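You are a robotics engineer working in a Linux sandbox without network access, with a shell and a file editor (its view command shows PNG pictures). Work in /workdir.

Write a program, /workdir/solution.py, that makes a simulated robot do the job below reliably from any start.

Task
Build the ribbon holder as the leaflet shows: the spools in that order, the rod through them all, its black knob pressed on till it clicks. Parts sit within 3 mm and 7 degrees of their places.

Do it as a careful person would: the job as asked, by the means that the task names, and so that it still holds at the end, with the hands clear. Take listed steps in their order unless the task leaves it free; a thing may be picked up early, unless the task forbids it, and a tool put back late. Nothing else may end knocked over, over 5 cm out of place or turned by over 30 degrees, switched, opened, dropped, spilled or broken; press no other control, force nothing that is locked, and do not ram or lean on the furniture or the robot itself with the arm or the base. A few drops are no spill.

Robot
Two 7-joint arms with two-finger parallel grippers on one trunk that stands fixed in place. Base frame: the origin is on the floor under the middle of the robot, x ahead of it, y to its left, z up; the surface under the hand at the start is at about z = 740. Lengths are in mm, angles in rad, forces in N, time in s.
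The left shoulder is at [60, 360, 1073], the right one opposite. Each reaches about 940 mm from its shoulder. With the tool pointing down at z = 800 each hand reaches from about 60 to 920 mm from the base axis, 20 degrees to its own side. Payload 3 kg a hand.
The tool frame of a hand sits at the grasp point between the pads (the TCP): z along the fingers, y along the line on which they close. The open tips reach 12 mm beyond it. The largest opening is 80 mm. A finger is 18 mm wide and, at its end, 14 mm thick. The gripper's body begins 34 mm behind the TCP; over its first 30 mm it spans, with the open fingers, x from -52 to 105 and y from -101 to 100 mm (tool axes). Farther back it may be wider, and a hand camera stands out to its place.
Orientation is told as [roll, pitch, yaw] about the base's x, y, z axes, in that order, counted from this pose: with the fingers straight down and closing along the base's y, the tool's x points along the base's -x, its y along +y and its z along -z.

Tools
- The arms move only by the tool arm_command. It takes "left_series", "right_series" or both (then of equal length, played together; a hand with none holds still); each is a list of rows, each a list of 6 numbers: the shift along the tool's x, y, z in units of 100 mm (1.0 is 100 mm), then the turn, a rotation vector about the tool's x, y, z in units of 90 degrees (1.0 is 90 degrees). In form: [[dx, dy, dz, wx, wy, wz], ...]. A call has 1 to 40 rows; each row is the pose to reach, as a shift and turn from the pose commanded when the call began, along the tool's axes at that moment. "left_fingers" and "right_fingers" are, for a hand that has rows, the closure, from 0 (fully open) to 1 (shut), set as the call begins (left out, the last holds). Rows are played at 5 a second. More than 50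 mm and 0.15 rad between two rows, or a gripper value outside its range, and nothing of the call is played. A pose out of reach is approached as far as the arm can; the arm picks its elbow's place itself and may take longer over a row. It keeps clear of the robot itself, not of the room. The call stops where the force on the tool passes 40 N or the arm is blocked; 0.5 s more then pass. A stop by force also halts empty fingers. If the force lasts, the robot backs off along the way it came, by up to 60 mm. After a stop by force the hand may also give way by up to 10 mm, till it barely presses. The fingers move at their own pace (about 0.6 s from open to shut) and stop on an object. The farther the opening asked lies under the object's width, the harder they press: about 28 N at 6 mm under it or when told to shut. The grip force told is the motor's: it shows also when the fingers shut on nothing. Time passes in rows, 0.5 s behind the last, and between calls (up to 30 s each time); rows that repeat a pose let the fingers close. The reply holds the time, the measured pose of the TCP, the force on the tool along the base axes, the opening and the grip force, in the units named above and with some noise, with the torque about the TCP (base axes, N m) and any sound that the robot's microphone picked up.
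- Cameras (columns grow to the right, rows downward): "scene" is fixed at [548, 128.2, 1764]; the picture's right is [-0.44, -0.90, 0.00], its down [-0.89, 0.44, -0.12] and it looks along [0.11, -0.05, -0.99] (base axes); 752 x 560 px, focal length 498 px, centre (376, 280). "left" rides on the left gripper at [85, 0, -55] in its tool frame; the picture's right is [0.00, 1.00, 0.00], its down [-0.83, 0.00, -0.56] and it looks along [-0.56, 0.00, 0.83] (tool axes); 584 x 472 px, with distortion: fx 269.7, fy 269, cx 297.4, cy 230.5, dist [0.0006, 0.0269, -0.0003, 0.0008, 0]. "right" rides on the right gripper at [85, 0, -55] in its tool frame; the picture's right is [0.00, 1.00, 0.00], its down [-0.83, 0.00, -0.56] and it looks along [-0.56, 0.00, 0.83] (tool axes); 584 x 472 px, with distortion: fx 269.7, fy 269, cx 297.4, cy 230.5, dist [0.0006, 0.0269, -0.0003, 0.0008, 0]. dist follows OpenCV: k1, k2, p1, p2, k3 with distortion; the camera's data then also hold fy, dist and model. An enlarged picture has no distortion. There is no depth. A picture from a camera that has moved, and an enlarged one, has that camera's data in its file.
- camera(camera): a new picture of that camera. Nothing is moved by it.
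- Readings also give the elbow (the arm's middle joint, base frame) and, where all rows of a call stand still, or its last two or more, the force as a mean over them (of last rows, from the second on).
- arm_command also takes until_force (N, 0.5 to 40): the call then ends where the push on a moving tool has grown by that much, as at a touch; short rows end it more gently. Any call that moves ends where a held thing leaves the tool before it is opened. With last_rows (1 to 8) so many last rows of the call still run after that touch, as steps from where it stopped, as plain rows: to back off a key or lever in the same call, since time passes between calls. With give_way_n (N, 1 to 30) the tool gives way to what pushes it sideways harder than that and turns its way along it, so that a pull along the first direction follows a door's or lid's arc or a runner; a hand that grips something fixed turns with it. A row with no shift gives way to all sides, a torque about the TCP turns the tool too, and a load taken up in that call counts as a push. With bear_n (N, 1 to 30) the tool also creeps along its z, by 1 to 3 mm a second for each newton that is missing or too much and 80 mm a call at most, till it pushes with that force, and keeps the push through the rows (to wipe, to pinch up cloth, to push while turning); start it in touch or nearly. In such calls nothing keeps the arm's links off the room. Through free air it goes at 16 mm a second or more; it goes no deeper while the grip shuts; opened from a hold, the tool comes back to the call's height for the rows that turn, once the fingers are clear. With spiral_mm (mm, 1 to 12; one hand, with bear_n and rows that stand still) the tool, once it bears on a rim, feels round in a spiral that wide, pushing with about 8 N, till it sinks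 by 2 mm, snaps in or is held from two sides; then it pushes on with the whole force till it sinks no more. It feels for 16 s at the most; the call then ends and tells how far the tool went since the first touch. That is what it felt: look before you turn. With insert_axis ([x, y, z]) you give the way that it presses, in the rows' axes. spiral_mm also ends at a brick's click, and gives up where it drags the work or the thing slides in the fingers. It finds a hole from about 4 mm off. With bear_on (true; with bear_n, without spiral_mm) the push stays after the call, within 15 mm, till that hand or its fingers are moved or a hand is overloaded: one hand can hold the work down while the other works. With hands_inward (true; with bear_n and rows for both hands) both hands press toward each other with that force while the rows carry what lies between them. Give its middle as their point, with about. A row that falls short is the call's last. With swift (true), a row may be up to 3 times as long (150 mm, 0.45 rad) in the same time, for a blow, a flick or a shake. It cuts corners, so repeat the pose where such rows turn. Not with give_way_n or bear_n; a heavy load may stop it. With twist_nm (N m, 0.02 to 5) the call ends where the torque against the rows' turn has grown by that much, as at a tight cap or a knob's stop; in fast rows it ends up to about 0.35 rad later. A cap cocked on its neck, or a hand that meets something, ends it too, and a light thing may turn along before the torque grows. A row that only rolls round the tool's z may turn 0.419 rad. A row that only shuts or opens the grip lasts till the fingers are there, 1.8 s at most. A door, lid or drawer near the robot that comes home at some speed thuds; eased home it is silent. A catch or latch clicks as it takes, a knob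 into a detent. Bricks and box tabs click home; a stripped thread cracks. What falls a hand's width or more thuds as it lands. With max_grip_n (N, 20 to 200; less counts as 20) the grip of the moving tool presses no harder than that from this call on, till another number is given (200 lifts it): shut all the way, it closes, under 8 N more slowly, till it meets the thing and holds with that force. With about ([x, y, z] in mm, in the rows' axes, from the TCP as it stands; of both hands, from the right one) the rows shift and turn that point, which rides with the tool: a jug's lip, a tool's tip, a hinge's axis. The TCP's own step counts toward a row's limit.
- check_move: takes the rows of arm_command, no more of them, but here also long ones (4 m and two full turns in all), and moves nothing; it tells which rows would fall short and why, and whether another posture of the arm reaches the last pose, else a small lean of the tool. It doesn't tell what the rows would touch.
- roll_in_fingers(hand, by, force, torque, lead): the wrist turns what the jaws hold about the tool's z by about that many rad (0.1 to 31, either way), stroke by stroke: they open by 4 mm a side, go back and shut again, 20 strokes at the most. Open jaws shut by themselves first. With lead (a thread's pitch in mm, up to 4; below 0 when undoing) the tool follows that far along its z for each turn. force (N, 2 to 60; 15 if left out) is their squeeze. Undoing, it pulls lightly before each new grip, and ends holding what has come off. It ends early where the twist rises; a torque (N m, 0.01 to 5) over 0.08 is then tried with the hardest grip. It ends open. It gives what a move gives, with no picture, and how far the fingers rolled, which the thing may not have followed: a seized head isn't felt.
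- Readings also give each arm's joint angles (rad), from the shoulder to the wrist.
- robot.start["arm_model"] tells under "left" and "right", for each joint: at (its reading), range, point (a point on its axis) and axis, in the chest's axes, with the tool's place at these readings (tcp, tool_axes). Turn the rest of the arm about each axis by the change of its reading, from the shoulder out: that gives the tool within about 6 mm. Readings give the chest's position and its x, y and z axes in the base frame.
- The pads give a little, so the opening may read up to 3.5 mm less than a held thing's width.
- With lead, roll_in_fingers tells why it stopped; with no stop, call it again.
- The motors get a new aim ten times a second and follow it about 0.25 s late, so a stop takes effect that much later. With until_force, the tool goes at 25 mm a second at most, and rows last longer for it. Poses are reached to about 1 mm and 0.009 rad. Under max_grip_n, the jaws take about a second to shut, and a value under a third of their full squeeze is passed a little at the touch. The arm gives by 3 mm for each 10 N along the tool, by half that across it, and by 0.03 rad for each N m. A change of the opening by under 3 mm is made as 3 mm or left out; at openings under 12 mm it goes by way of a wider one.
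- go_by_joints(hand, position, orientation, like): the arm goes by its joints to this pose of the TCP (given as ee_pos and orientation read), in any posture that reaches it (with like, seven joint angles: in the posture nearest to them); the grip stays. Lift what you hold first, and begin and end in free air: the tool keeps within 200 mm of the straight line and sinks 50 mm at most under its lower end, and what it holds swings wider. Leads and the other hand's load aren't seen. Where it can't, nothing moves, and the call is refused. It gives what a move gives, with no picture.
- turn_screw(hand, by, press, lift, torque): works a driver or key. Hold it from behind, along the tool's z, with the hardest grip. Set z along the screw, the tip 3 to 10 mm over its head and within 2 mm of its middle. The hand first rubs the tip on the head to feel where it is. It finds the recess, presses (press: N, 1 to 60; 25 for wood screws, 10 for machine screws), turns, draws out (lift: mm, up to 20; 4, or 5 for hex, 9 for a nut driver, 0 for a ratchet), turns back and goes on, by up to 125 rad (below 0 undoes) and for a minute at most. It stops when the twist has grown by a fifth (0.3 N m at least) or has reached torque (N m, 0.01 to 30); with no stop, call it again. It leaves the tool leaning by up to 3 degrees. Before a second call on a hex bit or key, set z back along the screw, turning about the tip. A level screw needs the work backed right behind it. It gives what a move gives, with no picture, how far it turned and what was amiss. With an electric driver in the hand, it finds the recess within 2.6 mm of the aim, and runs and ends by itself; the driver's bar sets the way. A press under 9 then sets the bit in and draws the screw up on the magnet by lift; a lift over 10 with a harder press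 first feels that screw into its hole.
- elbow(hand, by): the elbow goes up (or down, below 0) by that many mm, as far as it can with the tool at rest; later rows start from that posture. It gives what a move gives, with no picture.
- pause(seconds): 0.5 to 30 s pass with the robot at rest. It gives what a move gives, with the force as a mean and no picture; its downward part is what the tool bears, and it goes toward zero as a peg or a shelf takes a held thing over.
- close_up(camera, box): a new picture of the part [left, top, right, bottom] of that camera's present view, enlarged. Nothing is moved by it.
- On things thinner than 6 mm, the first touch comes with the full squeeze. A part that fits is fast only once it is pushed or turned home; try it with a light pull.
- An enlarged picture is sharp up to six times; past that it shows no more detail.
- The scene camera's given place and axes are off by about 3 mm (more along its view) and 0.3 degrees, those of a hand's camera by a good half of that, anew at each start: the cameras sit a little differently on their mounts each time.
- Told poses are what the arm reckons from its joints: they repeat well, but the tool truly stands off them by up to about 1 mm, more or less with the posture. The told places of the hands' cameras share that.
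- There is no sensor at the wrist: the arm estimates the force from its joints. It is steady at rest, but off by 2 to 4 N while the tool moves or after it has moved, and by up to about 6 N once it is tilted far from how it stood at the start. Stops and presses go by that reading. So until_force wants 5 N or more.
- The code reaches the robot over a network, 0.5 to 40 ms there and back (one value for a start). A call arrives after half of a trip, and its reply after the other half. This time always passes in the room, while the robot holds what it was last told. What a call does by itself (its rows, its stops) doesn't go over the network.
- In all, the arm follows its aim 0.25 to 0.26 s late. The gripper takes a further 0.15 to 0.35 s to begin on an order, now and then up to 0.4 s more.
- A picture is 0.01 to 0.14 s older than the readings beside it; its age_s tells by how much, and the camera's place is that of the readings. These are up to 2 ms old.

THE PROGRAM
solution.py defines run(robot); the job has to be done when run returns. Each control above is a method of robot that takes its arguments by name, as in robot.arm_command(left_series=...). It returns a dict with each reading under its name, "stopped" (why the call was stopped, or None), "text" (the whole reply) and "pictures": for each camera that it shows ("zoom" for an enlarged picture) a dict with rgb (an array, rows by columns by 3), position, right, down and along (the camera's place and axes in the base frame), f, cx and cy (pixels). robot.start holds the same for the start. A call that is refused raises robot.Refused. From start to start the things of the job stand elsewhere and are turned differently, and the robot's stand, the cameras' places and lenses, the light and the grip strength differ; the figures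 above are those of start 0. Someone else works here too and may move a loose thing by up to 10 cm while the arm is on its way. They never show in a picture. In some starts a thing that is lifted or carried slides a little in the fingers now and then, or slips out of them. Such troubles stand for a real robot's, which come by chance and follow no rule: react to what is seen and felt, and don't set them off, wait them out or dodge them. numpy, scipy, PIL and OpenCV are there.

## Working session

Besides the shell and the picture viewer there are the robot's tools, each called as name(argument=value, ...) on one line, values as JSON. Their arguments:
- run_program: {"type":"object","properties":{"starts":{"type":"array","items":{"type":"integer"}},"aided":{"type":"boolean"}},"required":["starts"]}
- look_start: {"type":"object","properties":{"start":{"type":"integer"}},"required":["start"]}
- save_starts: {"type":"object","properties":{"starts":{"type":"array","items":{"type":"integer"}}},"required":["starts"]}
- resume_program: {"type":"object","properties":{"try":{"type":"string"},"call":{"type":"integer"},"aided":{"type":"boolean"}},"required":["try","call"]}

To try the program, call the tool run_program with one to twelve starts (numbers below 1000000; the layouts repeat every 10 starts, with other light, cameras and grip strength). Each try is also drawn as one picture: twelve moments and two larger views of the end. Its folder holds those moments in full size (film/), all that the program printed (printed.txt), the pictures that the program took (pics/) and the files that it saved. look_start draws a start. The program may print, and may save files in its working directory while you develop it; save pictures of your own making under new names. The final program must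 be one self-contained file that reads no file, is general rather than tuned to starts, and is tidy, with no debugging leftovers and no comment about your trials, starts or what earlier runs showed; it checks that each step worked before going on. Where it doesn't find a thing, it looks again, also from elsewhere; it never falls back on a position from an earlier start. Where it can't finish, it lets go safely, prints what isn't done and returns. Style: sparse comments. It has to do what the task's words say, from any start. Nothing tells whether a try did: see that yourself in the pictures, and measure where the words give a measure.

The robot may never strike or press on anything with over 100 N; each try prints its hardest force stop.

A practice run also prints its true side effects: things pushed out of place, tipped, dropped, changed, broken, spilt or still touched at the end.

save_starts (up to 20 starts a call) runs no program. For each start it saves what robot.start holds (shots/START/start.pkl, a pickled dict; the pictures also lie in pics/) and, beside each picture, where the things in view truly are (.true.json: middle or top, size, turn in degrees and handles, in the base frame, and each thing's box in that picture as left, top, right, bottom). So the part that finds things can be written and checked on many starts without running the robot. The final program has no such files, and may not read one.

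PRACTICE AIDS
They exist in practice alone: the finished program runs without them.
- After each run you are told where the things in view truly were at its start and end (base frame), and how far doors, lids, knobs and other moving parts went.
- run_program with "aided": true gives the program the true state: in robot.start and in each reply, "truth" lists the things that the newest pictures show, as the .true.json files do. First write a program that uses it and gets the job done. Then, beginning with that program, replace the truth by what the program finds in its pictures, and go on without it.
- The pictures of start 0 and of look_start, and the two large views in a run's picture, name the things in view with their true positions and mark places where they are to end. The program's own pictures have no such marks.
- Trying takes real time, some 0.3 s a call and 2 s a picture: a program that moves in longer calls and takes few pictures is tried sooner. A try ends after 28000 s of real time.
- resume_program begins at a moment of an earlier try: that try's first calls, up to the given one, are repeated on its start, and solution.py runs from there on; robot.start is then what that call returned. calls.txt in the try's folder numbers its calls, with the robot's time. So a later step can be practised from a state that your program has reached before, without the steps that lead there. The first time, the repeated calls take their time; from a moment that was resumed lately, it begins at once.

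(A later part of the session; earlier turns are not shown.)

```bash
cd /workdir && cat dev/src/10_geometry.py dev/src/20_vision.py
```

```text
"""Builds the ribbon holder: base, end panels, spools, rod, knob and top rail."""
import cv2
import numpy as np
from scipy import ndimage, optimize
from scipy.spatial.transform import Rotation

TABLE = 740.0
X, Y, Z = np.eye(3)
DOWN = np.diag([-1.0, 1.0, -1.0])


class Trouble(Exception):
    """A step did not work and may be tried anew."""


# ---------------------------------------------------------------- poses

def norm(v):
    return np.linalg.norm(v, axis=-1)


def unit(v):
    v = np.asarray(v, float)
    return v / np.maximum(norm(v), 1e-9)[..., None]


def shift(x=0.0, y=0.0, z=0.0):
    T = np.eye(4)
    T[:3, 3] = x, y, z
    return T


def turn(axis, degrees):
    T = np.eye(4)
    T[:3, :3] = Rotation.from_rotvec(np.radians(degrees) * np.asarray(axis, float)).as_matrix()
    return T


def pose(position, axes):
    T = shift(*position)
    T[:3, :3] = axes[:3, :3]
    return T


def inv(T):
    return np.linalg.inv(T)


def apply(T, points):
    return np.asarray(points, float) @ np.swapaxes(T[..., :3, :3], -1, -2) + (
        T[..., None, :3, 3] if T.ndim > 2 else T[:3, 3])


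def rotvec(R):
    return Rotation.from_matrix(R[..., :3, :3]).as_rotvec()


def angle(a, b):
    return np.degrees(np.arccos(np.clip(np.sum(unit(a) * unit(b), -1), -1, 1)))


def heading(v):
    return np.degrees(np.arctan2(v[..., 1], v[..., 0]))


def wrap(degrees):
    return (degrees + 180) % 360 - 180


def between(a, b, t):
    return pose(a[:3, 3] + t * (b[:3, 3] - a[:3, 3]), turn(rotvec(b @ inv(a)), np.degrees(t)) @ a)


def gap(a, b):
    """Distance and angle between two poses."""
    return norm(a[:3, 3] - b[:3, 3]), np.degrees(norm(rotvec(a @ inv(b))))


def tool(yaw=0.0, tilt=0.0):
    """Fingers down, then tilted about the closing line; above 0 the camera's side goes up."""
    return turn(Z, yaw) @ pose((0, 0, 0), DOWN) @ turn(Y, tilt)


def aligned(T, own, to):
    """T turned about its origin the shortest way, so that its direction `own` becomes `to`."""
    v = T[:3, :3] @ own
    return pose(T[:3, 3], turn(unit(np.cross(v, to)), angle(v, to)) @ T)


# ---------------------------------------------------------------- shapes

class Shape:
    """Boxes and drums (about z), with the edges that a camera sees on them."""

    def __init__(self, *colours):
        self.colours = colours
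        self.boxes, self.drums, self.rims, self.sides = [], [], [], []
        self.points, self.tangents = np.zeros((0, 3)), np.zeros((0, 3))

    def line(self, a, b):
        a, b = np.array(a, float), np.array(b, float)
        n = max(2, int(norm(b - a) / 3))
        t = (np.arange(n)[:, None] + 1) / (n + 1)
        self.points = np.vstack([self.points, a + t * (b - a)])
        self.tangents = np.vstack([self.tangents, np.tile(unit(b - a), (n, 1))])
        return self

    def frame(self, x, half_x, half_y, z):
        c = [(x + i * half_x, j * half_y, z) for i, j in ((1, 1), (-1, 1), (-1, -1), (1, -1))]
        for k in range(4):
            self.line(c[k - 1], c[k])
        return self

    def solid(self, lo, hi):
        self.boxes.append((np.array(lo, float), np.array(hi, float)))
        return self

    def box(self, x, half_x, half_y, half_z):
        self.solid((x - half_x, -half_y, -half_z), (x + half_x, half_y, half_z))
        half_x, half_y, half_z = half_x - BEVEL, half_y - BEVEL, half_z - BEVEL
        for i in (-1, 1):
            self.frame(x, half_x, half_y, i * half_z)
            for j in (-1, 1):
                self.line((x + i * half_x, j * half_y, -half_z), (x + i * half_x, j * half_y, half_z))
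        return self

    def mortise(self, x, half_x, half_y, z, chamfer):
        self.frame(x, half_x + chamfer, half_y + chamfer, z)
        return self.frame(x, half_x, half_y, z - np.sign(z) * chamfer)

    def ring(self, x, radius, z):
        a = np.linspace(0, 2 * np.pi, int(3 * radius) + 6, endpoint=False)
        out = np.stack([np.cos(a), np.sin(a), 0 * a], -1)
        self.points = np.vstack([self.points, out * radius + (x, 0, z)])
        self.tangents = np.vstack([self.tangents, np.cross(Z, out)])
        return self

    def drum(self, radius, z0, z1, round0=0.0, round1=0.0):
        self.drums.append((radius, z0 + round0 / 2, z1 - round1 / 2))
        self.sides.append((radius, z0 + round0, z1 - round1))
        for z, fillet, way in ((z0, round0, -1), (z1, round1, 1)):
            if fillet:
                self.drums.append((radius - fillet / 2, z0, z1))
                self.rims.append((radius - fillet, z - way * fillet, fillet, way))
        return self

    def hulls(self):
        """The corners of each convex piece."""
        a = np.linspace(0, 2 * np.pi, 16, endpoint=False)
        out = [np.array([(x, y, z) for x in (lo[0], hi[0]) for y in (lo[1], hi[1]) for z in (lo[2], hi[2])])
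               for lo, hi in self.boxes]
        return out + [np.vstack([np.stack([r * np.cos(a), r * np.sin(a), 0 * a + z], -1) for z in ends])
                      for r, *ends in self.drums]

    def corners(self):
        return np.vstack(self.hulls())

    def hit(self, eye, rays):
        """How far each unit ray runs before it meets the shape."""
        best = np.full(len(rays), np.inf)
        rays = np.where(np.abs(rays) < 1e-9, 1e-9, rays)
        spans = []
        for lo, hi in self.boxes:
            a, b = (lo - eye) / rays, (hi - eye) / rays
            spans.append((np.minimum(a, b).max(1), np.maximum(a, b).min(1)))
        for radius, z0, z1 in self.drums:
            flat = np.sum(rays[:, :2] ** 2, 1)
            middle = -(rays[:, :2] @ eye[..., :2].T if eye.ndim == 1 else np.sum(rays * eye * (X + Y), 1)) / flat
            square = middle ** 2 - (np.sum(eye[..., :2] ** 2, -1) - radius ** 2) / flat
            half = np.where(square > 0, np.sqrt(np.abs(square)), -1)
            a, b = (z0 - eye[..., 2]) / rays[:, 2], (z1 - eye[..., 2]) / rays[:, 2]
            spans.append((np.maximum(middle - half, np.minimum(a, b)), np.minimum(middle + half, np.maximum(a, b))))
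        for enter, leave in spans:
            best = np.where((enter < leave) & (enter > 0), np.minimum(best, enter), best)
        return best

    def contour(self, eye):
        """Edge points seen from `eye`, their normals, and which of them lie on the outline."""
        P = [self.points]
        N = [unit(np.cross(self.tangents, self.points - eye))]
        for radius, z, fillet, way in self.rims:
            a = np.linspace(0, 2 * np.pi, int(3 * radius) + 14, endpoint=False)
            out = np.stack([np.cos(a), np.sin(a), 0 * a], -1)
            p = out * radius + z * Z
            n = unit(np.cross(np.cross(Z, out), p - eye))
            n *= np.sign(np.sum(n * out, 1) + 1e-9)[:, None]
            keep = (n[:, 2] * way > 0) | (fillet < 1)
            P.append((p + fillet * np.where((n[:, 2] * way > 0)[:, None], n, (out + way * Z) * 0.7))[keep])
            N.append(n[keep])
        for radius, z0, z1 in self.sides:
            if norm(eye[:2]) > radius:
                z = np.linspace(z0, z1, int((z1 - z0) / 2.5) + 3)[1:-1, None]
                for s in (-1, 1):
                    a = np.arctan2(eye[1], eye[0]) + s * np.arccos(radius / norm(eye[:2]))
                    out = np.array([np.cos(a), np.sin(a), 0])
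                    P.append(out * radius + z * Z)
                    N.append(np.tile(out, (len(z), 1)))
        P, N = np.vstack(P), np.vstack(N)
        seen = self.hit(eye, unit(P - eye)) > norm(P - eye) - 2.5
        P, N = P[seen], N[seen]
        ahead, behind = (np.isinf(self.hit(eye, unit(P + s * N - eye))) for s in (1.0, -1.0))
        return P, np.where((behind & ~ahead)[:, None], -N, N), ahead ^ behind


BEVEL = 0.1
PITCH, SLOT, AXIS = 29.0, 83.5, 27.0
SPOOL_COLOURS = ("red", "yellow", "green", "blue", "pink")


def make_shapes():
    base = Shape("wood", "yellow").box(0, 104, 46, 11).line((-100, -32, 11), (100, -32, 11))
    for k in range(-2, 3):
        base.mortise(k * PITCH, 11.5, 18, 11, 1.2)
    panel = Shape("white").box(-7, 39, 24, 6).box(39, 7, 10.2, 6)
    rail = Shape("wood").box(0, 100, 17, 6)
    for s in (-1, 1):
        base.mortise(s * SLOT, 6.1, 24.1, 11, 1.1)
        panel.ring(-18, 5.9, 6 * s).ring(-18, 4.4, 4.5 * s)
        for side in (-6, 6):
            rail.mortise(s * SLOT, 6.4, 10.4, side, 1.5)
    shapes = {"base": base, "panel": panel, "rail": rail,
              "rod": Shape("rod").drum(11, -9, 9, 4.0, 0.6).drum(4, 9, 202, 0, 1.5),
              "knob": Shape("black").drum(11, -10, 10, 0.6, 3.5),
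              "parts board": Shape("board").box(0, 140, 110, 4), "reel board": Shape("board").box(0, 90, 90, 7.5)}
    for colour in SPOOL_COLOURS:
        spool = Shape(colour).drum(25, -11, -9.4, 0.5, 0.5).drum(25, 9.4, 11, 0.5, 0.5).drum(24, -9.4, 9.4)
        for s in (-11, 11):
            spool.ring(0, 13.5, s).ring(0, 8.2, s)
        shapes[colour] = spool
    return shapes


SHAPES = make_shapes()


def hand_shape(opening):
    hand = Shape().solid((-21, -102, -112), (21, 102, -34)).solid((-53, -17, -82), (-27, 17, -44))
    hand.drums.append((48, -290, -110))
    for s in (-1, 1):
        for x, y0, y1, z0, z1 in ((10, -0.7, 16, -7, 13), (11, 7, 22, -15, -5), (12, 10, 27, -34, -14)):
            y = sorted((s * (opening / 2 + y0), s * (opening / 2 + y1)))
            hand.solid((-x, y[0], z0), (x, y[1], z1))
    return hand


# ---------------------------------------------------------------- seeing

# log(red / green) and log(blue / green) from white, and log(green) from the table's
COLOURS = {"table": (-0.19, -0.13, 0.0), "wood": (0.15, -0.30, 0.33), "board": (0.25, -0.24, -0.23),
           "rod": (0.30, -0.42, -0.1), "white": (0.0, 0.0, 0.58), "black": (0.0, 0.03, -0.8),
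           "red": (1.15, 0.0, -0.8), "yellow": (0.19, -1.2, 0.3), "green": (-0.68, -0.64, 0.0),
           "blue": (-0.5, 0.64, -0.35), "pink": (0.63, 0.32, -0.1)}


def log_colour(rgb):
    L = np.log(np.asarray(rgb, np.float32) + 4)
    return np.stack([L[..., 0] - L[..., 1], L[..., 2] - L[..., 1], L[..., 1]], -1)


def white_of(rgb):
    """A camera's colour cast and brightness, from the green table in its picture."""
    F = log_colour(cv2.GaussianBlur(rgb, (0, 0), 1.5)).reshape(-1, 3)
    green = (F[:, 0] < -0.05) & (F[:, 0] > -0.35) & (F[:, 1] < -0.04) & (F[:, 1] > -0.4) & (F[:, 2] > 3.7)
    if green.mean() < 0.03:
        raise Trouble("the table is not in view")
    return np.median(F[green], 0) - np.float32(COLOURS["table"])


def misfit(F, name, by_brightness=False):
    """Squared distance of colours from a named one, in spreads."""
    a, b, light = COLOURS[name]
    size = np.hypot(a, b)
    along = np.array([a, b]) / size if size > 0.1 else np.array([1.0, 0.0])
    da, db = F[..., 0] - a, F[..., 1] - b
    far = ((da * along[0] + db * along[1]) / (0.06 + 0.27 * size)) ** 2
    far += ((db * along[0] - da * along[1]) / (0.06 + 0.12 * size)) ** 2
    dl = F[..., 2] - light
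    if name == "black":
        return far * 0.4 + (np.maximum(dl, 0) / 0.35) ** 2
    if by_brightness:
        if name in ("table", "board"):
            dl = np.maximum(dl, dl / 2.5)
        return far + (dl / (0.2 + 0.4 * max(size - 0.4, 0) ** 0.5)) ** 2
    return far + (np.minimum(dl + 1.0, 0) / 0.3) ** 2 * (name == "white")


class View:
    """A picture with its camera's pose and the robot's parts that may hide things in it."""

    def __init__(self, picture, T, white, blockers=()):
        self.rgb = picture["rgb"].astype(np.float32)
        self.f, self.fy = picture["f"], picture.get("fy", picture["f"])
        self.cx, self.cy, self.dist = picture["cx"], picture["cy"], picture.get("dist")
        self.T, self.white, self.blockers = T, white, list(blockers)
        self.blurred, self.classes = {}, None

    @property
    def eye(self):
        return self.T[:3, 3]

    def project(self, points):
        d = (points - self.eye) @ self.T[:3, :3]
        depth = np.maximum(d[..., 2], 1e-3)
        x, y = np.clip(d[..., 0] / depth, -9, 9), np.clip(d[..., 1] / depth, -9, 9)
        if self.dist is not None:
            k1, k2, p1, p2, k3 = self.dist
            r = np.minimum(x * x + y * y, 3)
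            g = 1 + k1 * r + k2 * r * r + k3 * r ** 3
            x, y = x * g + 2 * p1 * x * y + p2 * (r + 2 * x * x), y * g + p1 * (r + 2 * y * y) + 2 * p2 * x * y
        return np.stack([self.cx - 0.5 + self.f * x, self.cy - 0.5 + self.fy * y], -1).astype(np.float32)

    def sees(self, points, others=(), margin=3):
        uv = self.project(points)
        ok = np.all((uv > margin) & (uv < np.array(self.rgb.shape[1::-1]) - 1 - margin), -1)
        for shape, T in self.blockers + list(others):
            local = apply(inv(T), np.vstack([self.eye, points]))
            ok &= shape.hit(local[0], unit(local[1:] - local[0])) > norm(points - self.eye) - 2.5
        return ok

    def sample(self, points, image=None):
        uv = self.project(points)
        return cv2.remap(self.rgb if image is None else image, uv[..., 0], uv[..., 1], cv2.INTER_LINEAR,
                         borderMode=cv2.BORDER_REPLICATE)

    def smooth(self, pixels):
        key = round(2 * np.log2(max(pixels, 0.7)))
        if key not in self.blurred:
            self.blurred[key] = cv2.GaussianBlur(self.rgb, (0, 0), 2 ** (key / 2))
        return self.blurred[key]

    def colour(self, rgb):
        return log_colour(rgb) - self.white

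    def chance(self, *names):
        """For each pixel, how likely it shows one of these colours."""
        if self.classes is None:
            F = self.colour(self.smooth(0.7))
            odds = {name: np.exp(-0.5 * misfit(F, name, True)) for name in COLOURS}
            total = sum(odds.values()) + 0.003
            self.classes = {name: (p / total).astype(np.float32) for name, p in odds.items()}
        return sum(self.classes[name] for name in names)

    def edges(self, shape, T, span, others):
        """For each contour point: the offsets of the strongest picture edges near it, and their weights."""
        P, N, outer = shape.contour(apply(inv(T), self.eye))
        P, N = apply(T, P), N @ T[:3, :3].T
        keep = self.sees(P, others) & self.sees(P + N, others) & self.sees(P - N, others)
        P, N, outer = P[keep], N[keep], outer[keep]
        if not len(P):
            return P, N, np.zeros((0, 4)), np.zeros((0, 4)), outer, np.zeros(0)
        pixel = float(np.median((P - self.eye) @ self.T[:3, 2])) / self.f
        step = max(0.6 * pixel, span / 24)
        side = int(np.ceil(max(3.0 * pixel, 2.5 * step, 0.6) / step))
        count = int(span / step) + side + 2
        s = np.arange(-count, count + 1) * step
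        along = unit(np.cross(N, P - self.eye))
        image = self.smooth(step / pixel)
        rgb = sum(self.sample(P[:, None] + N[:, None] * s[:, None] + k * along[:, None], image)
                  for k in (-0.9, -0.45, 0, 0.45, 0.9)) / 5
        slope = norm(rgb[:, 2:] - rgb[:, :-2])
        level = ndimage.uniform_filter1d(norm(rgb), 2 * side + 1, axis=1)[:, 1:-1] + 25
        inner = slice(side, slope.shape[1] - side)
        g, before, after = (np.roll(slope, k, 1)[:, inner] for k in (0, 1, -1))
        offset = s[1:-1][inner] + step * np.clip(0.5 * (before - after) / np.minimum(before + after - 2 * g, -1e-6), -1, 1)
        contrast = (norm(rgb[:, 2 * side:] - rgb[:, :-2 * side])[:, 1:-1] + g * side) / 2 / level[:, inner]
        F = self.colour(rgb)
        own = np.max([np.exp(-0.5 * misfit(F, name) / 2) for name in shape.colours], 0)[:, 1:-1]
        inside, outside = own[:, :-2 * side], own[:, 2 * side:]
        gate = np.where(outer[:, None], (0.1 + 0.9 * inside) * (1 - 0.5 * outside),
                        0.1 + 0.9 * np.maximum(inside, outside))
        weight = ((g >= before) & (g > after)) * gate * contrast ** 2 / (contrast ** 2 + 0.1 ** 2)
        top = np.argsort(-weight, 1)[:, :4]
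        return (P, N, np.take_along_axis(offset, top, 1), np.take_along_axis(weight, top, 1), outer,
                np.full(len(P), pixel))


def fit(pieces, prior, views, spread, others=(), reach=8.0, axes=np.eye(3), start=None):
    """The pose at which the pieces' edges lie on the pictures' edges, and the share of them that does.

    `spread` is the doubt of `prior`: three shifts (mm) and three turns (degrees) along `axes`.
    """
    both = np.kron(np.eye(2), axes)
    stiffness = both @ np.diag(1 / np.r_[spread[:3], np.radians(spread[3:])] ** 2) @ both.T
    T = prior if start is None else start
    stages = [(s, s / 3) for s in (16, 11, 8, 5.5, 4, 2.7) if s <= reach] + [(2, 0.6), (1.6, 0.4), (1.6, 0.3)]
    for span, blur in stages:
        found = []
        for view in views:
            for k, (shape, local) in enumerate(pieces):
                rest = [(s, T @ m) for j, (s, m) in enumerate(pieces) if j != k]
                found.append(view.edges(shape, T @ local, span, list(others) + rest))
        P, N, offset, weight, outer, pixel = (np.concatenate(v) for v in zip(*found))
        if len(P) < 8:
            return prior, 0.0
        J = np.hstack([N, np.cross(P - T[:3, 3], N)])
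        away = np.r_[T[:3, 3] - prior[:3, 3], rotvec(T @ inv(prior))]
        x = np.zeros(6)
        for width in blur * np.array([1.3, 1.15, 1, 1, 0.85, 0.85, 0.7, 0.7]):
            width = np.hypot(width, 0.4 * pixel)
            pull = weight * np.exp(-0.5 * ((offset - (J @ x)[:, None]) / width[:, None]) ** 2)
            total = pull.sum(1)
            trust = total / (total + 0.15) / (width + 0.5) ** 2
            target = (pull * offset).sum(1) / (total + 1e-9)
            x = np.linalg.solve(J.T @ (J * trust[:, None]) + stiffness, J.T @ (trust * target) - stiffness @ away)
        T = pose(T[:3, 3] + x[:3], turn(x[3:], np.degrees(1)) @ T)
    near = np.abs(offset - (J @ x)[:, None]) < 0.45 + 0.7 * pixel[:, None]
    matched = np.clip((weight * near).max(1) / 0.25, 0, 1)
    share = np.where(outer, 1.0, 0.4)
    return T, float(matched @ share / (share.sum() + 3))


def alone(shape):
    return [(shape, np.eye(4))]


def camera_pose(picture):
    axes = np.column_stack([picture["right"], picture["down"], picture["along"]])
    return pose(picture["position"], Rotation.from_matrix(axes).as_matrix())


MOUNT = pose((85, 0, -55), turn(Y, -34.2) @ turn(Z, 90))


def true_mount(picture, white, opening):
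    """Where a hand's camera really sits, from the seams between its pads and fingers."""
    seams = Shape("black")
    for s in (-1, 1):
        for dz in (0.0, 1.0, 2.0):
            seams.line((9, s * (opening / 2 + 9.1), dz - 5), (9, s * (opening / 2 + 9.1), dz + 7))
            seams.line((dz - 8, s * (opening / 2 + 7.6), -5.5), (dz + 7, s * (opening / 2 + 7.6), -5.5))
    view = View(picture, MOUNT, white)
    spread = np.array([2, 2, 2, 0.15, 0.15, 0.15])
    T, share = max((fit(alone(seams), np.eye(4), [view], spread, reach=4, start=shift(0, y, z))
                    for y in (-2, 0, 2) for z in (-3, 0, 3)), key=lambda f: f[1])
    return inv(T) @ MOUNT, share
```

```bash
cd /workdir && cat dev/src/25_search.py dev/src/30_arm.py
```

```text
# ---------------------------------------------------------------- the table from above

CELL = 2.0
PLANE = np.stack(np.meshgrid(np.arange(400, 1240, CELL), np.arange(-880, 800, CELL), [TABLE + 10], indexing="ij"),
                 -1)[:, :, 0]
LYING = turn(Y, -90)
# how a part can rest, and the headings to try for that
RESTS = {"base": [(shift(), range(0, 180, 4))],
         "parts board": [(shift(), range(0, 180, 4))],
         "reel board": [(shift(), range(0, 90, 5))],
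         "panel": [(shift(), range(0, 360, 10)), (turn(X, 90), range(0, 360, 10)), (LYING, range(0, 180, 15))],
         "rail": [(shift(), range(0, 180, 4)), (turn(X, 90), range(0, 180, 3))],
         "rod": [(LYING, range(0, 360, 2))],
         "knob": [(shift(), [0]), (LYING, range(0, 360, 30))],
         **{colour: [(LYING, range(0, 180, 12)), (shift(), [0])] for colour in SPOOL_COLOURS}}


def cells(points):
    index = np.rint((points[..., :2] - PLANE[0, 0, :2]) / CELL).astype(int)
    return np.clip(index[..., 0], 0, PLANE.shape[0] - 1), np.clip(index[..., 1], 0, PLANE.shape[1] - 1)


def disc(radius):
    return cv2.getStructuringElement(cv2.MORPH_ELLIPSE, (2 * int(radius / CELL) + 1,) * 2)


def raised(heights, things):
    """The height map with these (shape, pose) pairs on it."""
    heights = heights.copy()
    for shape, T in things:
        i, j = cells(apply(T, shape.corners()))
        area = np.s_[max(i.min() - 1, 0):i.max() + 2, max(j.min() - 1, 0):j.max() + 2]
        eyes = PLANE[area].reshape(-1, 3) + 500 * Z
        drop = shape.hit(apply(inv(T), eyes), np.tile(-T[2, :3], (len(eyes), 1)))
        heights[area] = np.maximum(heights[area], (eyes[:, 2] - drop).reshape(heights[area].shape))
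    return heights


def underside(shape, T):
    """Points on the lower face of a shape."""
    corners = apply(T, shape.corners())
    lo, hi = corners.min(0), corners.max(0)
    eyes = np.stack(np.meshgrid(np.arange(lo[0], hi[0], 3.0), np.arange(lo[1], hi[1], 3.0), [lo[2] - 5]), -1)
    eyes = eyes.reshape(-1, 3)
    rise = shape.hit(apply(inv(T), eyes), np.tile(T[2, :3], (len(eyes), 1)))
    return np.vstack([corners, eyes[np.isfinite(rise)] + rise[np.isfinite(rise), None] * Z])


def rested(shape, T, heights, lean=0.25):
    """The pose in which a shape comes to rest from T on these heights."""
    P = underside(shape, T)
    middle = apply(T, shape.corners()).mean(0)
    rise = np.column_stack([np.ones(len(P)), P[:, 1] - middle[1], middle[0] - P[:, 0]])
    dz, ax, ay = optimize.linprog([1, 0, 0], -rise, P[:, 2] - heights[cells(P)],
                                  bounds=[(None, None), (-lean, lean), (-lean, lean)]).x
    return shift(*middle + dz * Z) @ turn((ax, ay, 0), np.degrees(1)) @ shift(*-middle) @ T


def silhouette(shape, T, eye, corner=PLANE[0, 0], size=PLANE.shape[:2]):
    """The cells of the plane that a shape covers for this eye."""
    mask = np.zeros(size, np.uint8)
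    for hull in shape.hulls():
        P = apply(T, hull)
        P = eye + (P - eye) * ((corner[2] - eye[2]) / np.minimum(P[:, 2:] - eye[2], -1))
        outline = cv2.convexHull(np.rint((P - corner)[:, 1::-1] / CELL * 16).astype(np.int32))
        cv2.fillConvexPoly(mask, outline, 1, shift=4)
    return mask


def seen_cells(view):
    coarse = PLANE[2::4, 2::4]
    return view.sees(coarse.reshape(-1, 3)).reshape(coarse.shape[:2]).repeat(4, 0).repeat(4, 1)


def guesses(view, kind, heights, allowed):
    """Rough poses of a part, from where its colour fills its outline and stays out of the rim round it."""
    shape = SHAPES[kind]
    evidence = np.clip((view.sample(PLANE, view.chance(*shape.colours)) - 0.3) / 0.3, 0, 1) * allowed
    middle = (shape.corners().min(0) + shape.corners().max(0)) / 2
    half = int(norm(shape.corners() - middle).max() / CELL) + 8
    least = 0.25 * min(silhouette(shape, shift(800, 0, TABLE) @ rest, np.array([800, 0, 2000])).sum()
                       for rest, _ in RESTS[kind])
    blobs = ndimage.label(cv2.dilate((evidence > 0.5).astype(np.uint8), disc(4)))[0]
    padded = np.pad(evidence, 2 * half)
    found = []
    for k, area in enumerate(ndimage.find_objects(blobs)):
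        if evidence[area][blobs[area] == k + 1].sum() < least:
            continue
        centre = PLANE[area].mean((0, 1))
        crop = padded[area[0].start + half:area[0].stop + 3 * half, area[1].start + half:area[1].stop + 3 * half]
        for rest, headings in RESTS[kind]:
            for yaw in headings:
                T = shift(*centre) @ turn(Z, yaw) @ rest @ shift(*-middle)
                T[2, 3] += min(np.median(heights[area]), TABLE + 22) - apply(T, shape.corners())[:, 2].min()
                mask = silhouette(shape, T, view.eye, centre - half * CELL * (X + Y), (2 * half + 1,) * 2)
                rim = cv2.dilate(mask, disc(6)) - mask
                pattern = (mask / mask.sum() - 1.2 * rim / rim.sum()).astype(np.float32)
                score = cv2.matchTemplate(crop, pattern, cv2.TM_CCORR)
                at = np.unravel_index(score.argmax(), score.shape)
                found.append((score.max(), shift(*PLANE[area][at] - centre) @ T))
    best = []
    for score, T in sorted(found, key=lambda f: -f[0]):
        if score > 0.2 and len(best) < 6 and not any(gap(T, U)[0] < 15 and gap(T, U)[1] < 25 for _, U in best):
            best.append((score, T))
    return best


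def morph(mask, operation, radius):
    return cv2.morphologyEx(mask.astype(np.uint8), operation, disc(radius)) > 0


def large(mask, area):
    blobs, count = ndimage.label(mask)
    return (ndimage.sum(mask, blobs, range(count + 1)) * CELL ** 2 > area)[blobs]


def read_table(view):
    """The cells of the table's top, those where it lies bare, and the heights of other people's things on it."""
    seen = seen_cells(view)
    F = view.colour(view.sample(PLANE, view.smooth(1.0)))
    bare = morph((misfit(F, "table") < 1.4) & seen, cv2.MORPH_OPEN, 4)
    top = np.zeros_like(bare)
    top[ndimage.find_objects(large(morph(bare, cv2.MORPH_OPEN, 12), 30000).astype(int))[0]] = True
    wooden = view.sample(PLANE, view.chance("wood", "board", "rod")) > 0.5
    other = morph(top & seen & ~bare & ~wooden, cv2.MORPH_OPEN, 4)
    core = morph(large(morph(ndimage.binary_fill_holes(other), cv2.MORPH_OPEN, 34), 9000), cv2.MORPH_CLOSE, 30) & ~bare
    clutter = ndimage.binary_dilation(core, iterations=22, mask=core | other)
    white = view.sample(PLANE, view.chance("white"))
    heights = np.full(top.shape, TABLE, np.float32)
    blobs, count = ndimage.label(clutter)
    for blob in (blobs == k + 1 for k in range(count)):
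        heap = np.minimum(25 + 1.5 * CELL * ndimage.distance_transform_edt(blob), 85)
        heights[blob] += 300 if white[blob].mean() > 0.25 else heap[blob]
    return top, bare & top, heights


# ---------------------------------------------------------------- the robot

UPPER_ARM, FOREARM, ELBOW_SET, WRIST_SET, HAND = 316.0, 384.0, 82.5, 88.0, 207.0


def spin(axis, radians):
    return Rotation.from_rotvec(np.multiply.outer(radians, axis)).as_matrix()


class Arm:
    def __init__(self, rig, side):
        self.rig, self.side = rig, side
        self.outward = 1 if side == "left" else -1
        model = rig.reply["arm_model"][side]
        self.signs = np.where(np.arange(7) % 2, 1, -self.outward)
        self.limits = np.sort(np.array(model["range"]) * self.signs[:, None], 1)
        self.shoulder = np.array(rig.reply["chest position"]) + model["point"][0]
        self.home = shift(390, 430 * self.outward, 1000) @ tool()
        self.mount, self.white = MOUNT, None
        self.load = None

    def read(self, name):
        return np.array(self.rig.reply[f"{self.side}_{name}"], float)

    @property
    def T(self):
        return pose(self.read("ee_pos"), Rotation.from_euler("xyz", self.read("orientation")).as_matrix() @ DOWN)

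    @property
    def joints(self):
        return self.read("joint angles") * self.signs

    @property
    def opening(self):
        return float(self.read("gripper_width"))

    def blockers(self):
        """The hand and the links, as far as they hide things from cameras."""
        T, q = self.T, self.joints[6]
        wrist = apply(T, (WRIST_SET * np.cos(q), -WRIST_SET * np.sin(q), -HAND))
        out = [(hand_shape(self.opening), T)]
        for a, b in ((self.shoulder, self.read("elbow")), (self.read("elbow"), wrist)):
            link = Shape()
            link.drums.append((75, -60, norm(b - a) + 50))
            out.append((link, aligned(shift(*a), Z, b - a)))
        return out

    def postures(self, poses):
        """For each tool pose: the most comfortable joint angles and their cost (inf: out of reach)."""
        lo, hi = self.limits.T.copy()
        lo[5] = 0.0
        q7 = np.arange(lo[6] + 0.12, hi[6] - 0.1, 0.035)
        x, y, z, p = (poses[:, :3, k] for k in range(4))
        x6 = x[:, None] * np.cos(q7)[:, None] - y[:, None] * np.sin(q7)[:, None]
        y6 = np.cross(z[:, None], x6)
        d = (p - HAND * z - self.shoulder)[:, None] + WRIST_SET * x6
        a, b = np.hypot(UPPER_ARM, ELBOW_SET), np.hypot(FOREARM, ELBOW_SET)
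        q4 = np.arctan(ELBOW_SET / UPPER_ARM) + np.arctan(ELBOW_SET / FOREARM) + np.arccos(
            np.clip((norm(d) ** 2 - a * a - b * b) / (2 * a * b), -1, 1))
        ex = ELBOW_SET * (np.cos(q4) - 1) - UPPER_ARM * np.sin(q4)
        sin5 = -np.sum(d * y6, -1) / ex
        i, j = np.nonzero((norm(d) < a + b - 4) & (np.abs(sin5) < 1))
        cost, joints = np.full(len(poses), np.inf), np.zeros((len(poses), 7))
        if not len(i):
            return cost, joints
        q5 = np.arcsin(sin5[i, j])
        q5, i, j = np.r_[q5, np.sign(q5) * np.pi - q5], np.r_[i, i], np.r_[j, j]
        d, x6, y6, z, q4, ex = d[i, j], x6[i, j], y6[i, j], z[i], q4[i, j], ex[i, j]
        ez = ELBOW_SET * np.sin(q4) + UPPER_ARM * np.cos(q4) + FOREARM
        q6 = (np.arctan2(ex * np.cos(q5), ez) - np.arctan2(np.sum(d * x6, -1), np.sum(d * z, -1))) % (2 * np.pi)
        R = np.stack([x6, y6, z], -1) @ spin(Y, -q6) @ spin(Z, -q5) @ spin(Y, -q4)
        way = np.sign(-R[:, 2, 0] + 1e-9)
        q = np.stack([np.arctan2(way * R[:, 1, 2], way * R[:, 0, 2]), way * np.arccos(np.clip(R[:, 2, 2], -1, 1)),
                      np.arctan2(way * R[:, 2, 1], -way * R[:, 2, 0]), q4, q5, q6, q7[j]], -1)
        level = unit(np.cross(Z, d))
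        swing = -self.outward * np.degrees(np.arctan2(np.sum(R[:, :, 1] * np.cross(unit(d), level), -1),
                                                      np.sum(R[:, :, 1] * level, -1)))
        room = np.minimum(q - lo, hi - q)
        each = (np.sum((np.maximum(0.5 - room, 0) / 0.25) ** 2, -1) + ((swing - 5) / 35) ** 2
                + (np.maximum(norm(d) - 680, 0) / 22) ** 2 + (q5 / 2.5) ** 2)
        each[(room.min(-1) < 0.1) | (swing < -50) | (swing > 65)] = np.inf
        order = np.argsort(-each)
        cost[i[order]], joints[i[order]] = each[order], q[order]
        return cost, joints

    def rows(self, path):
        local = inv(self.T) @ np.array(path)
        turns, last = rotvec(local), np.zeros(3)
        for k, v in enumerate(turns):
            last = turns[k] = min((v + n * 2 * np.pi * unit(v) for n in (0, -1, 1)), key=lambda w: norm(w - last))
        return np.hstack([local[:, :3, 3] / 100, turns / (np.pi / 2)]).tolist()

    def reaches(self, path):
        reply = self.rig.robot.check_move(**{f"{self.side}_series": self.rows(path)})
        return not any("fall short" in key for key in reply)

    def command(self, path, opening=None, **options):
        options[f"{self.side}_series"] = self.rows(path)
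        if opening is not None:
            options[f"{self.side}_fingers"] = float(np.clip(1 - opening / 80, 0, 1))
        return self.rig.call("arm_command", **options)

    def steps(self, waypoints, pace):
        path, last = [], self.T
        for T in waypoints:
            distance, turned = gap(last, T)
            n = int(max(1, np.ceil(distance / pace), np.ceil(turned / 7.5)))
            path += [between(last, T, (k + 1) / n) for k in range(n)]
            last = T
        return path

    def move(self, *waypoints, opening=None, pace=35.0):
        """Through free air; any stop or shortfall is trouble."""
        path = self.steps(waypoints, pace)
        while path:
            count = len(path) if len(path) <= 40 else 30
            turned = np.cumsum([gap(a, b)[1] for a, b in zip([self.T] + path, path[:count])])
            count = int(np.sum(turned < 165))
            reply = self.command(path[:count], opening)
            if reply["stopped"] or gap(self.T, path[count - 1])[0] > 8:
                raise Trouble(f"the {self.side} arm stopped on its way: {reply['stopped']}")
            path, opening = path[count:], None

    def settle(self, T):
        """Moves to T, and takes out what the arm leaves over."""
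        for _ in range(3):
            distance, turned = gap(self.T, T)
            if distance < 0.3 and turned < 0.15:
                break
            self.move(T, pace=20)

    def feel(self, T, force=8.0, pace=5.0):
        """Goes straight toward T until it meets something, and eases off there."""
        reply = self.command(self.steps([T], max(pace, gap(self.T, T)[0] / 39)), until_force=force)
        if not reply["stopped"] and gap(self.T, T)[0] > 1.5:
            self.command([self.T @ inv(T) @ self.T])
        return reply

    def worm(self, way, force, width=3.0):
        """Presses the held part along `way`, feeling round for its seat."""
        return self.command([self.T] * 5, bear_n=force, spiral_mm=width, insert_axis=(way @ self.T[:3, :3]).tolist())

    def grip(self, opening):
        self.command([self.T], opening)

    def swing(self, T, joints):
        angles = Rotation.from_matrix(T[:3, :3] @ DOWN).as_euler("xyz")
        try:
            reply = self.rig.call("go_by_joints", hand=self.side, position=T[:3, 3].tolist(),
                                  orientation=angles.tolist(), like=(joints * self.signs).tolist())
        except self.rig.robot.Refused as why:
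            raise Trouble(f"the {self.side} arm cannot change its posture: {why}")
        if reply["stopped"]:
            raise Trouble(f"the {self.side} arm stopped on its way: {reply['stopped']}")


class Rig:
    """The two arms and the three cameras."""

    def __init__(self, robot):
        self.robot, self.reply = robot, dict(robot.start)
        self.left, self.right = self.arms = [Arm(self, "left"), Arm(self, "right")]
        self.lenses = dict(robot.start["pictures"])
        self.scene_T, self.scene_white = camera_pose(self.lenses["scene"]), None

    def call(self, name, **arguments):
        reply = getattr(self.robot, name)(**arguments)
        self.reply.update(reply)
        return reply

    def other(self, arm):
        return self.left if arm is self.right else self.right

    def view(self, arm=None, points=None):
        """A picture from an arm's camera, or the scene's; enlarged on `points` if given."""
        camera = arm.side if arm else "scene"
        T, white = (arm.T @ arm.mount, arm.white) if arm else (self.scene_T, self.scene_white)
        blockers = self.left.blockers() + self.right.blockers()
        if points is None:
            return View(self.call("camera", camera=camera)["pictures"][camera], T, white, blockers)
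        size = np.array(self.lenses[camera]["rgb"].shape[1::-1])
        uv = np.clip(View(self.lenses[camera], T, white).project(points), 0, size)
        half = size / 2 * np.clip(np.max(np.ptp(uv, axis=0) / size), 1 / 6, 1)
        middle = np.clip((uv.min(0) + uv.max(0)) / 2, half, size - half)
        box = np.round(np.r_[middle - half, middle + half]).astype(int).tolist()
        return View(self.call("close_up", camera=camera, box=box)["pictures"]["zoom"], T, white, blockers)
```

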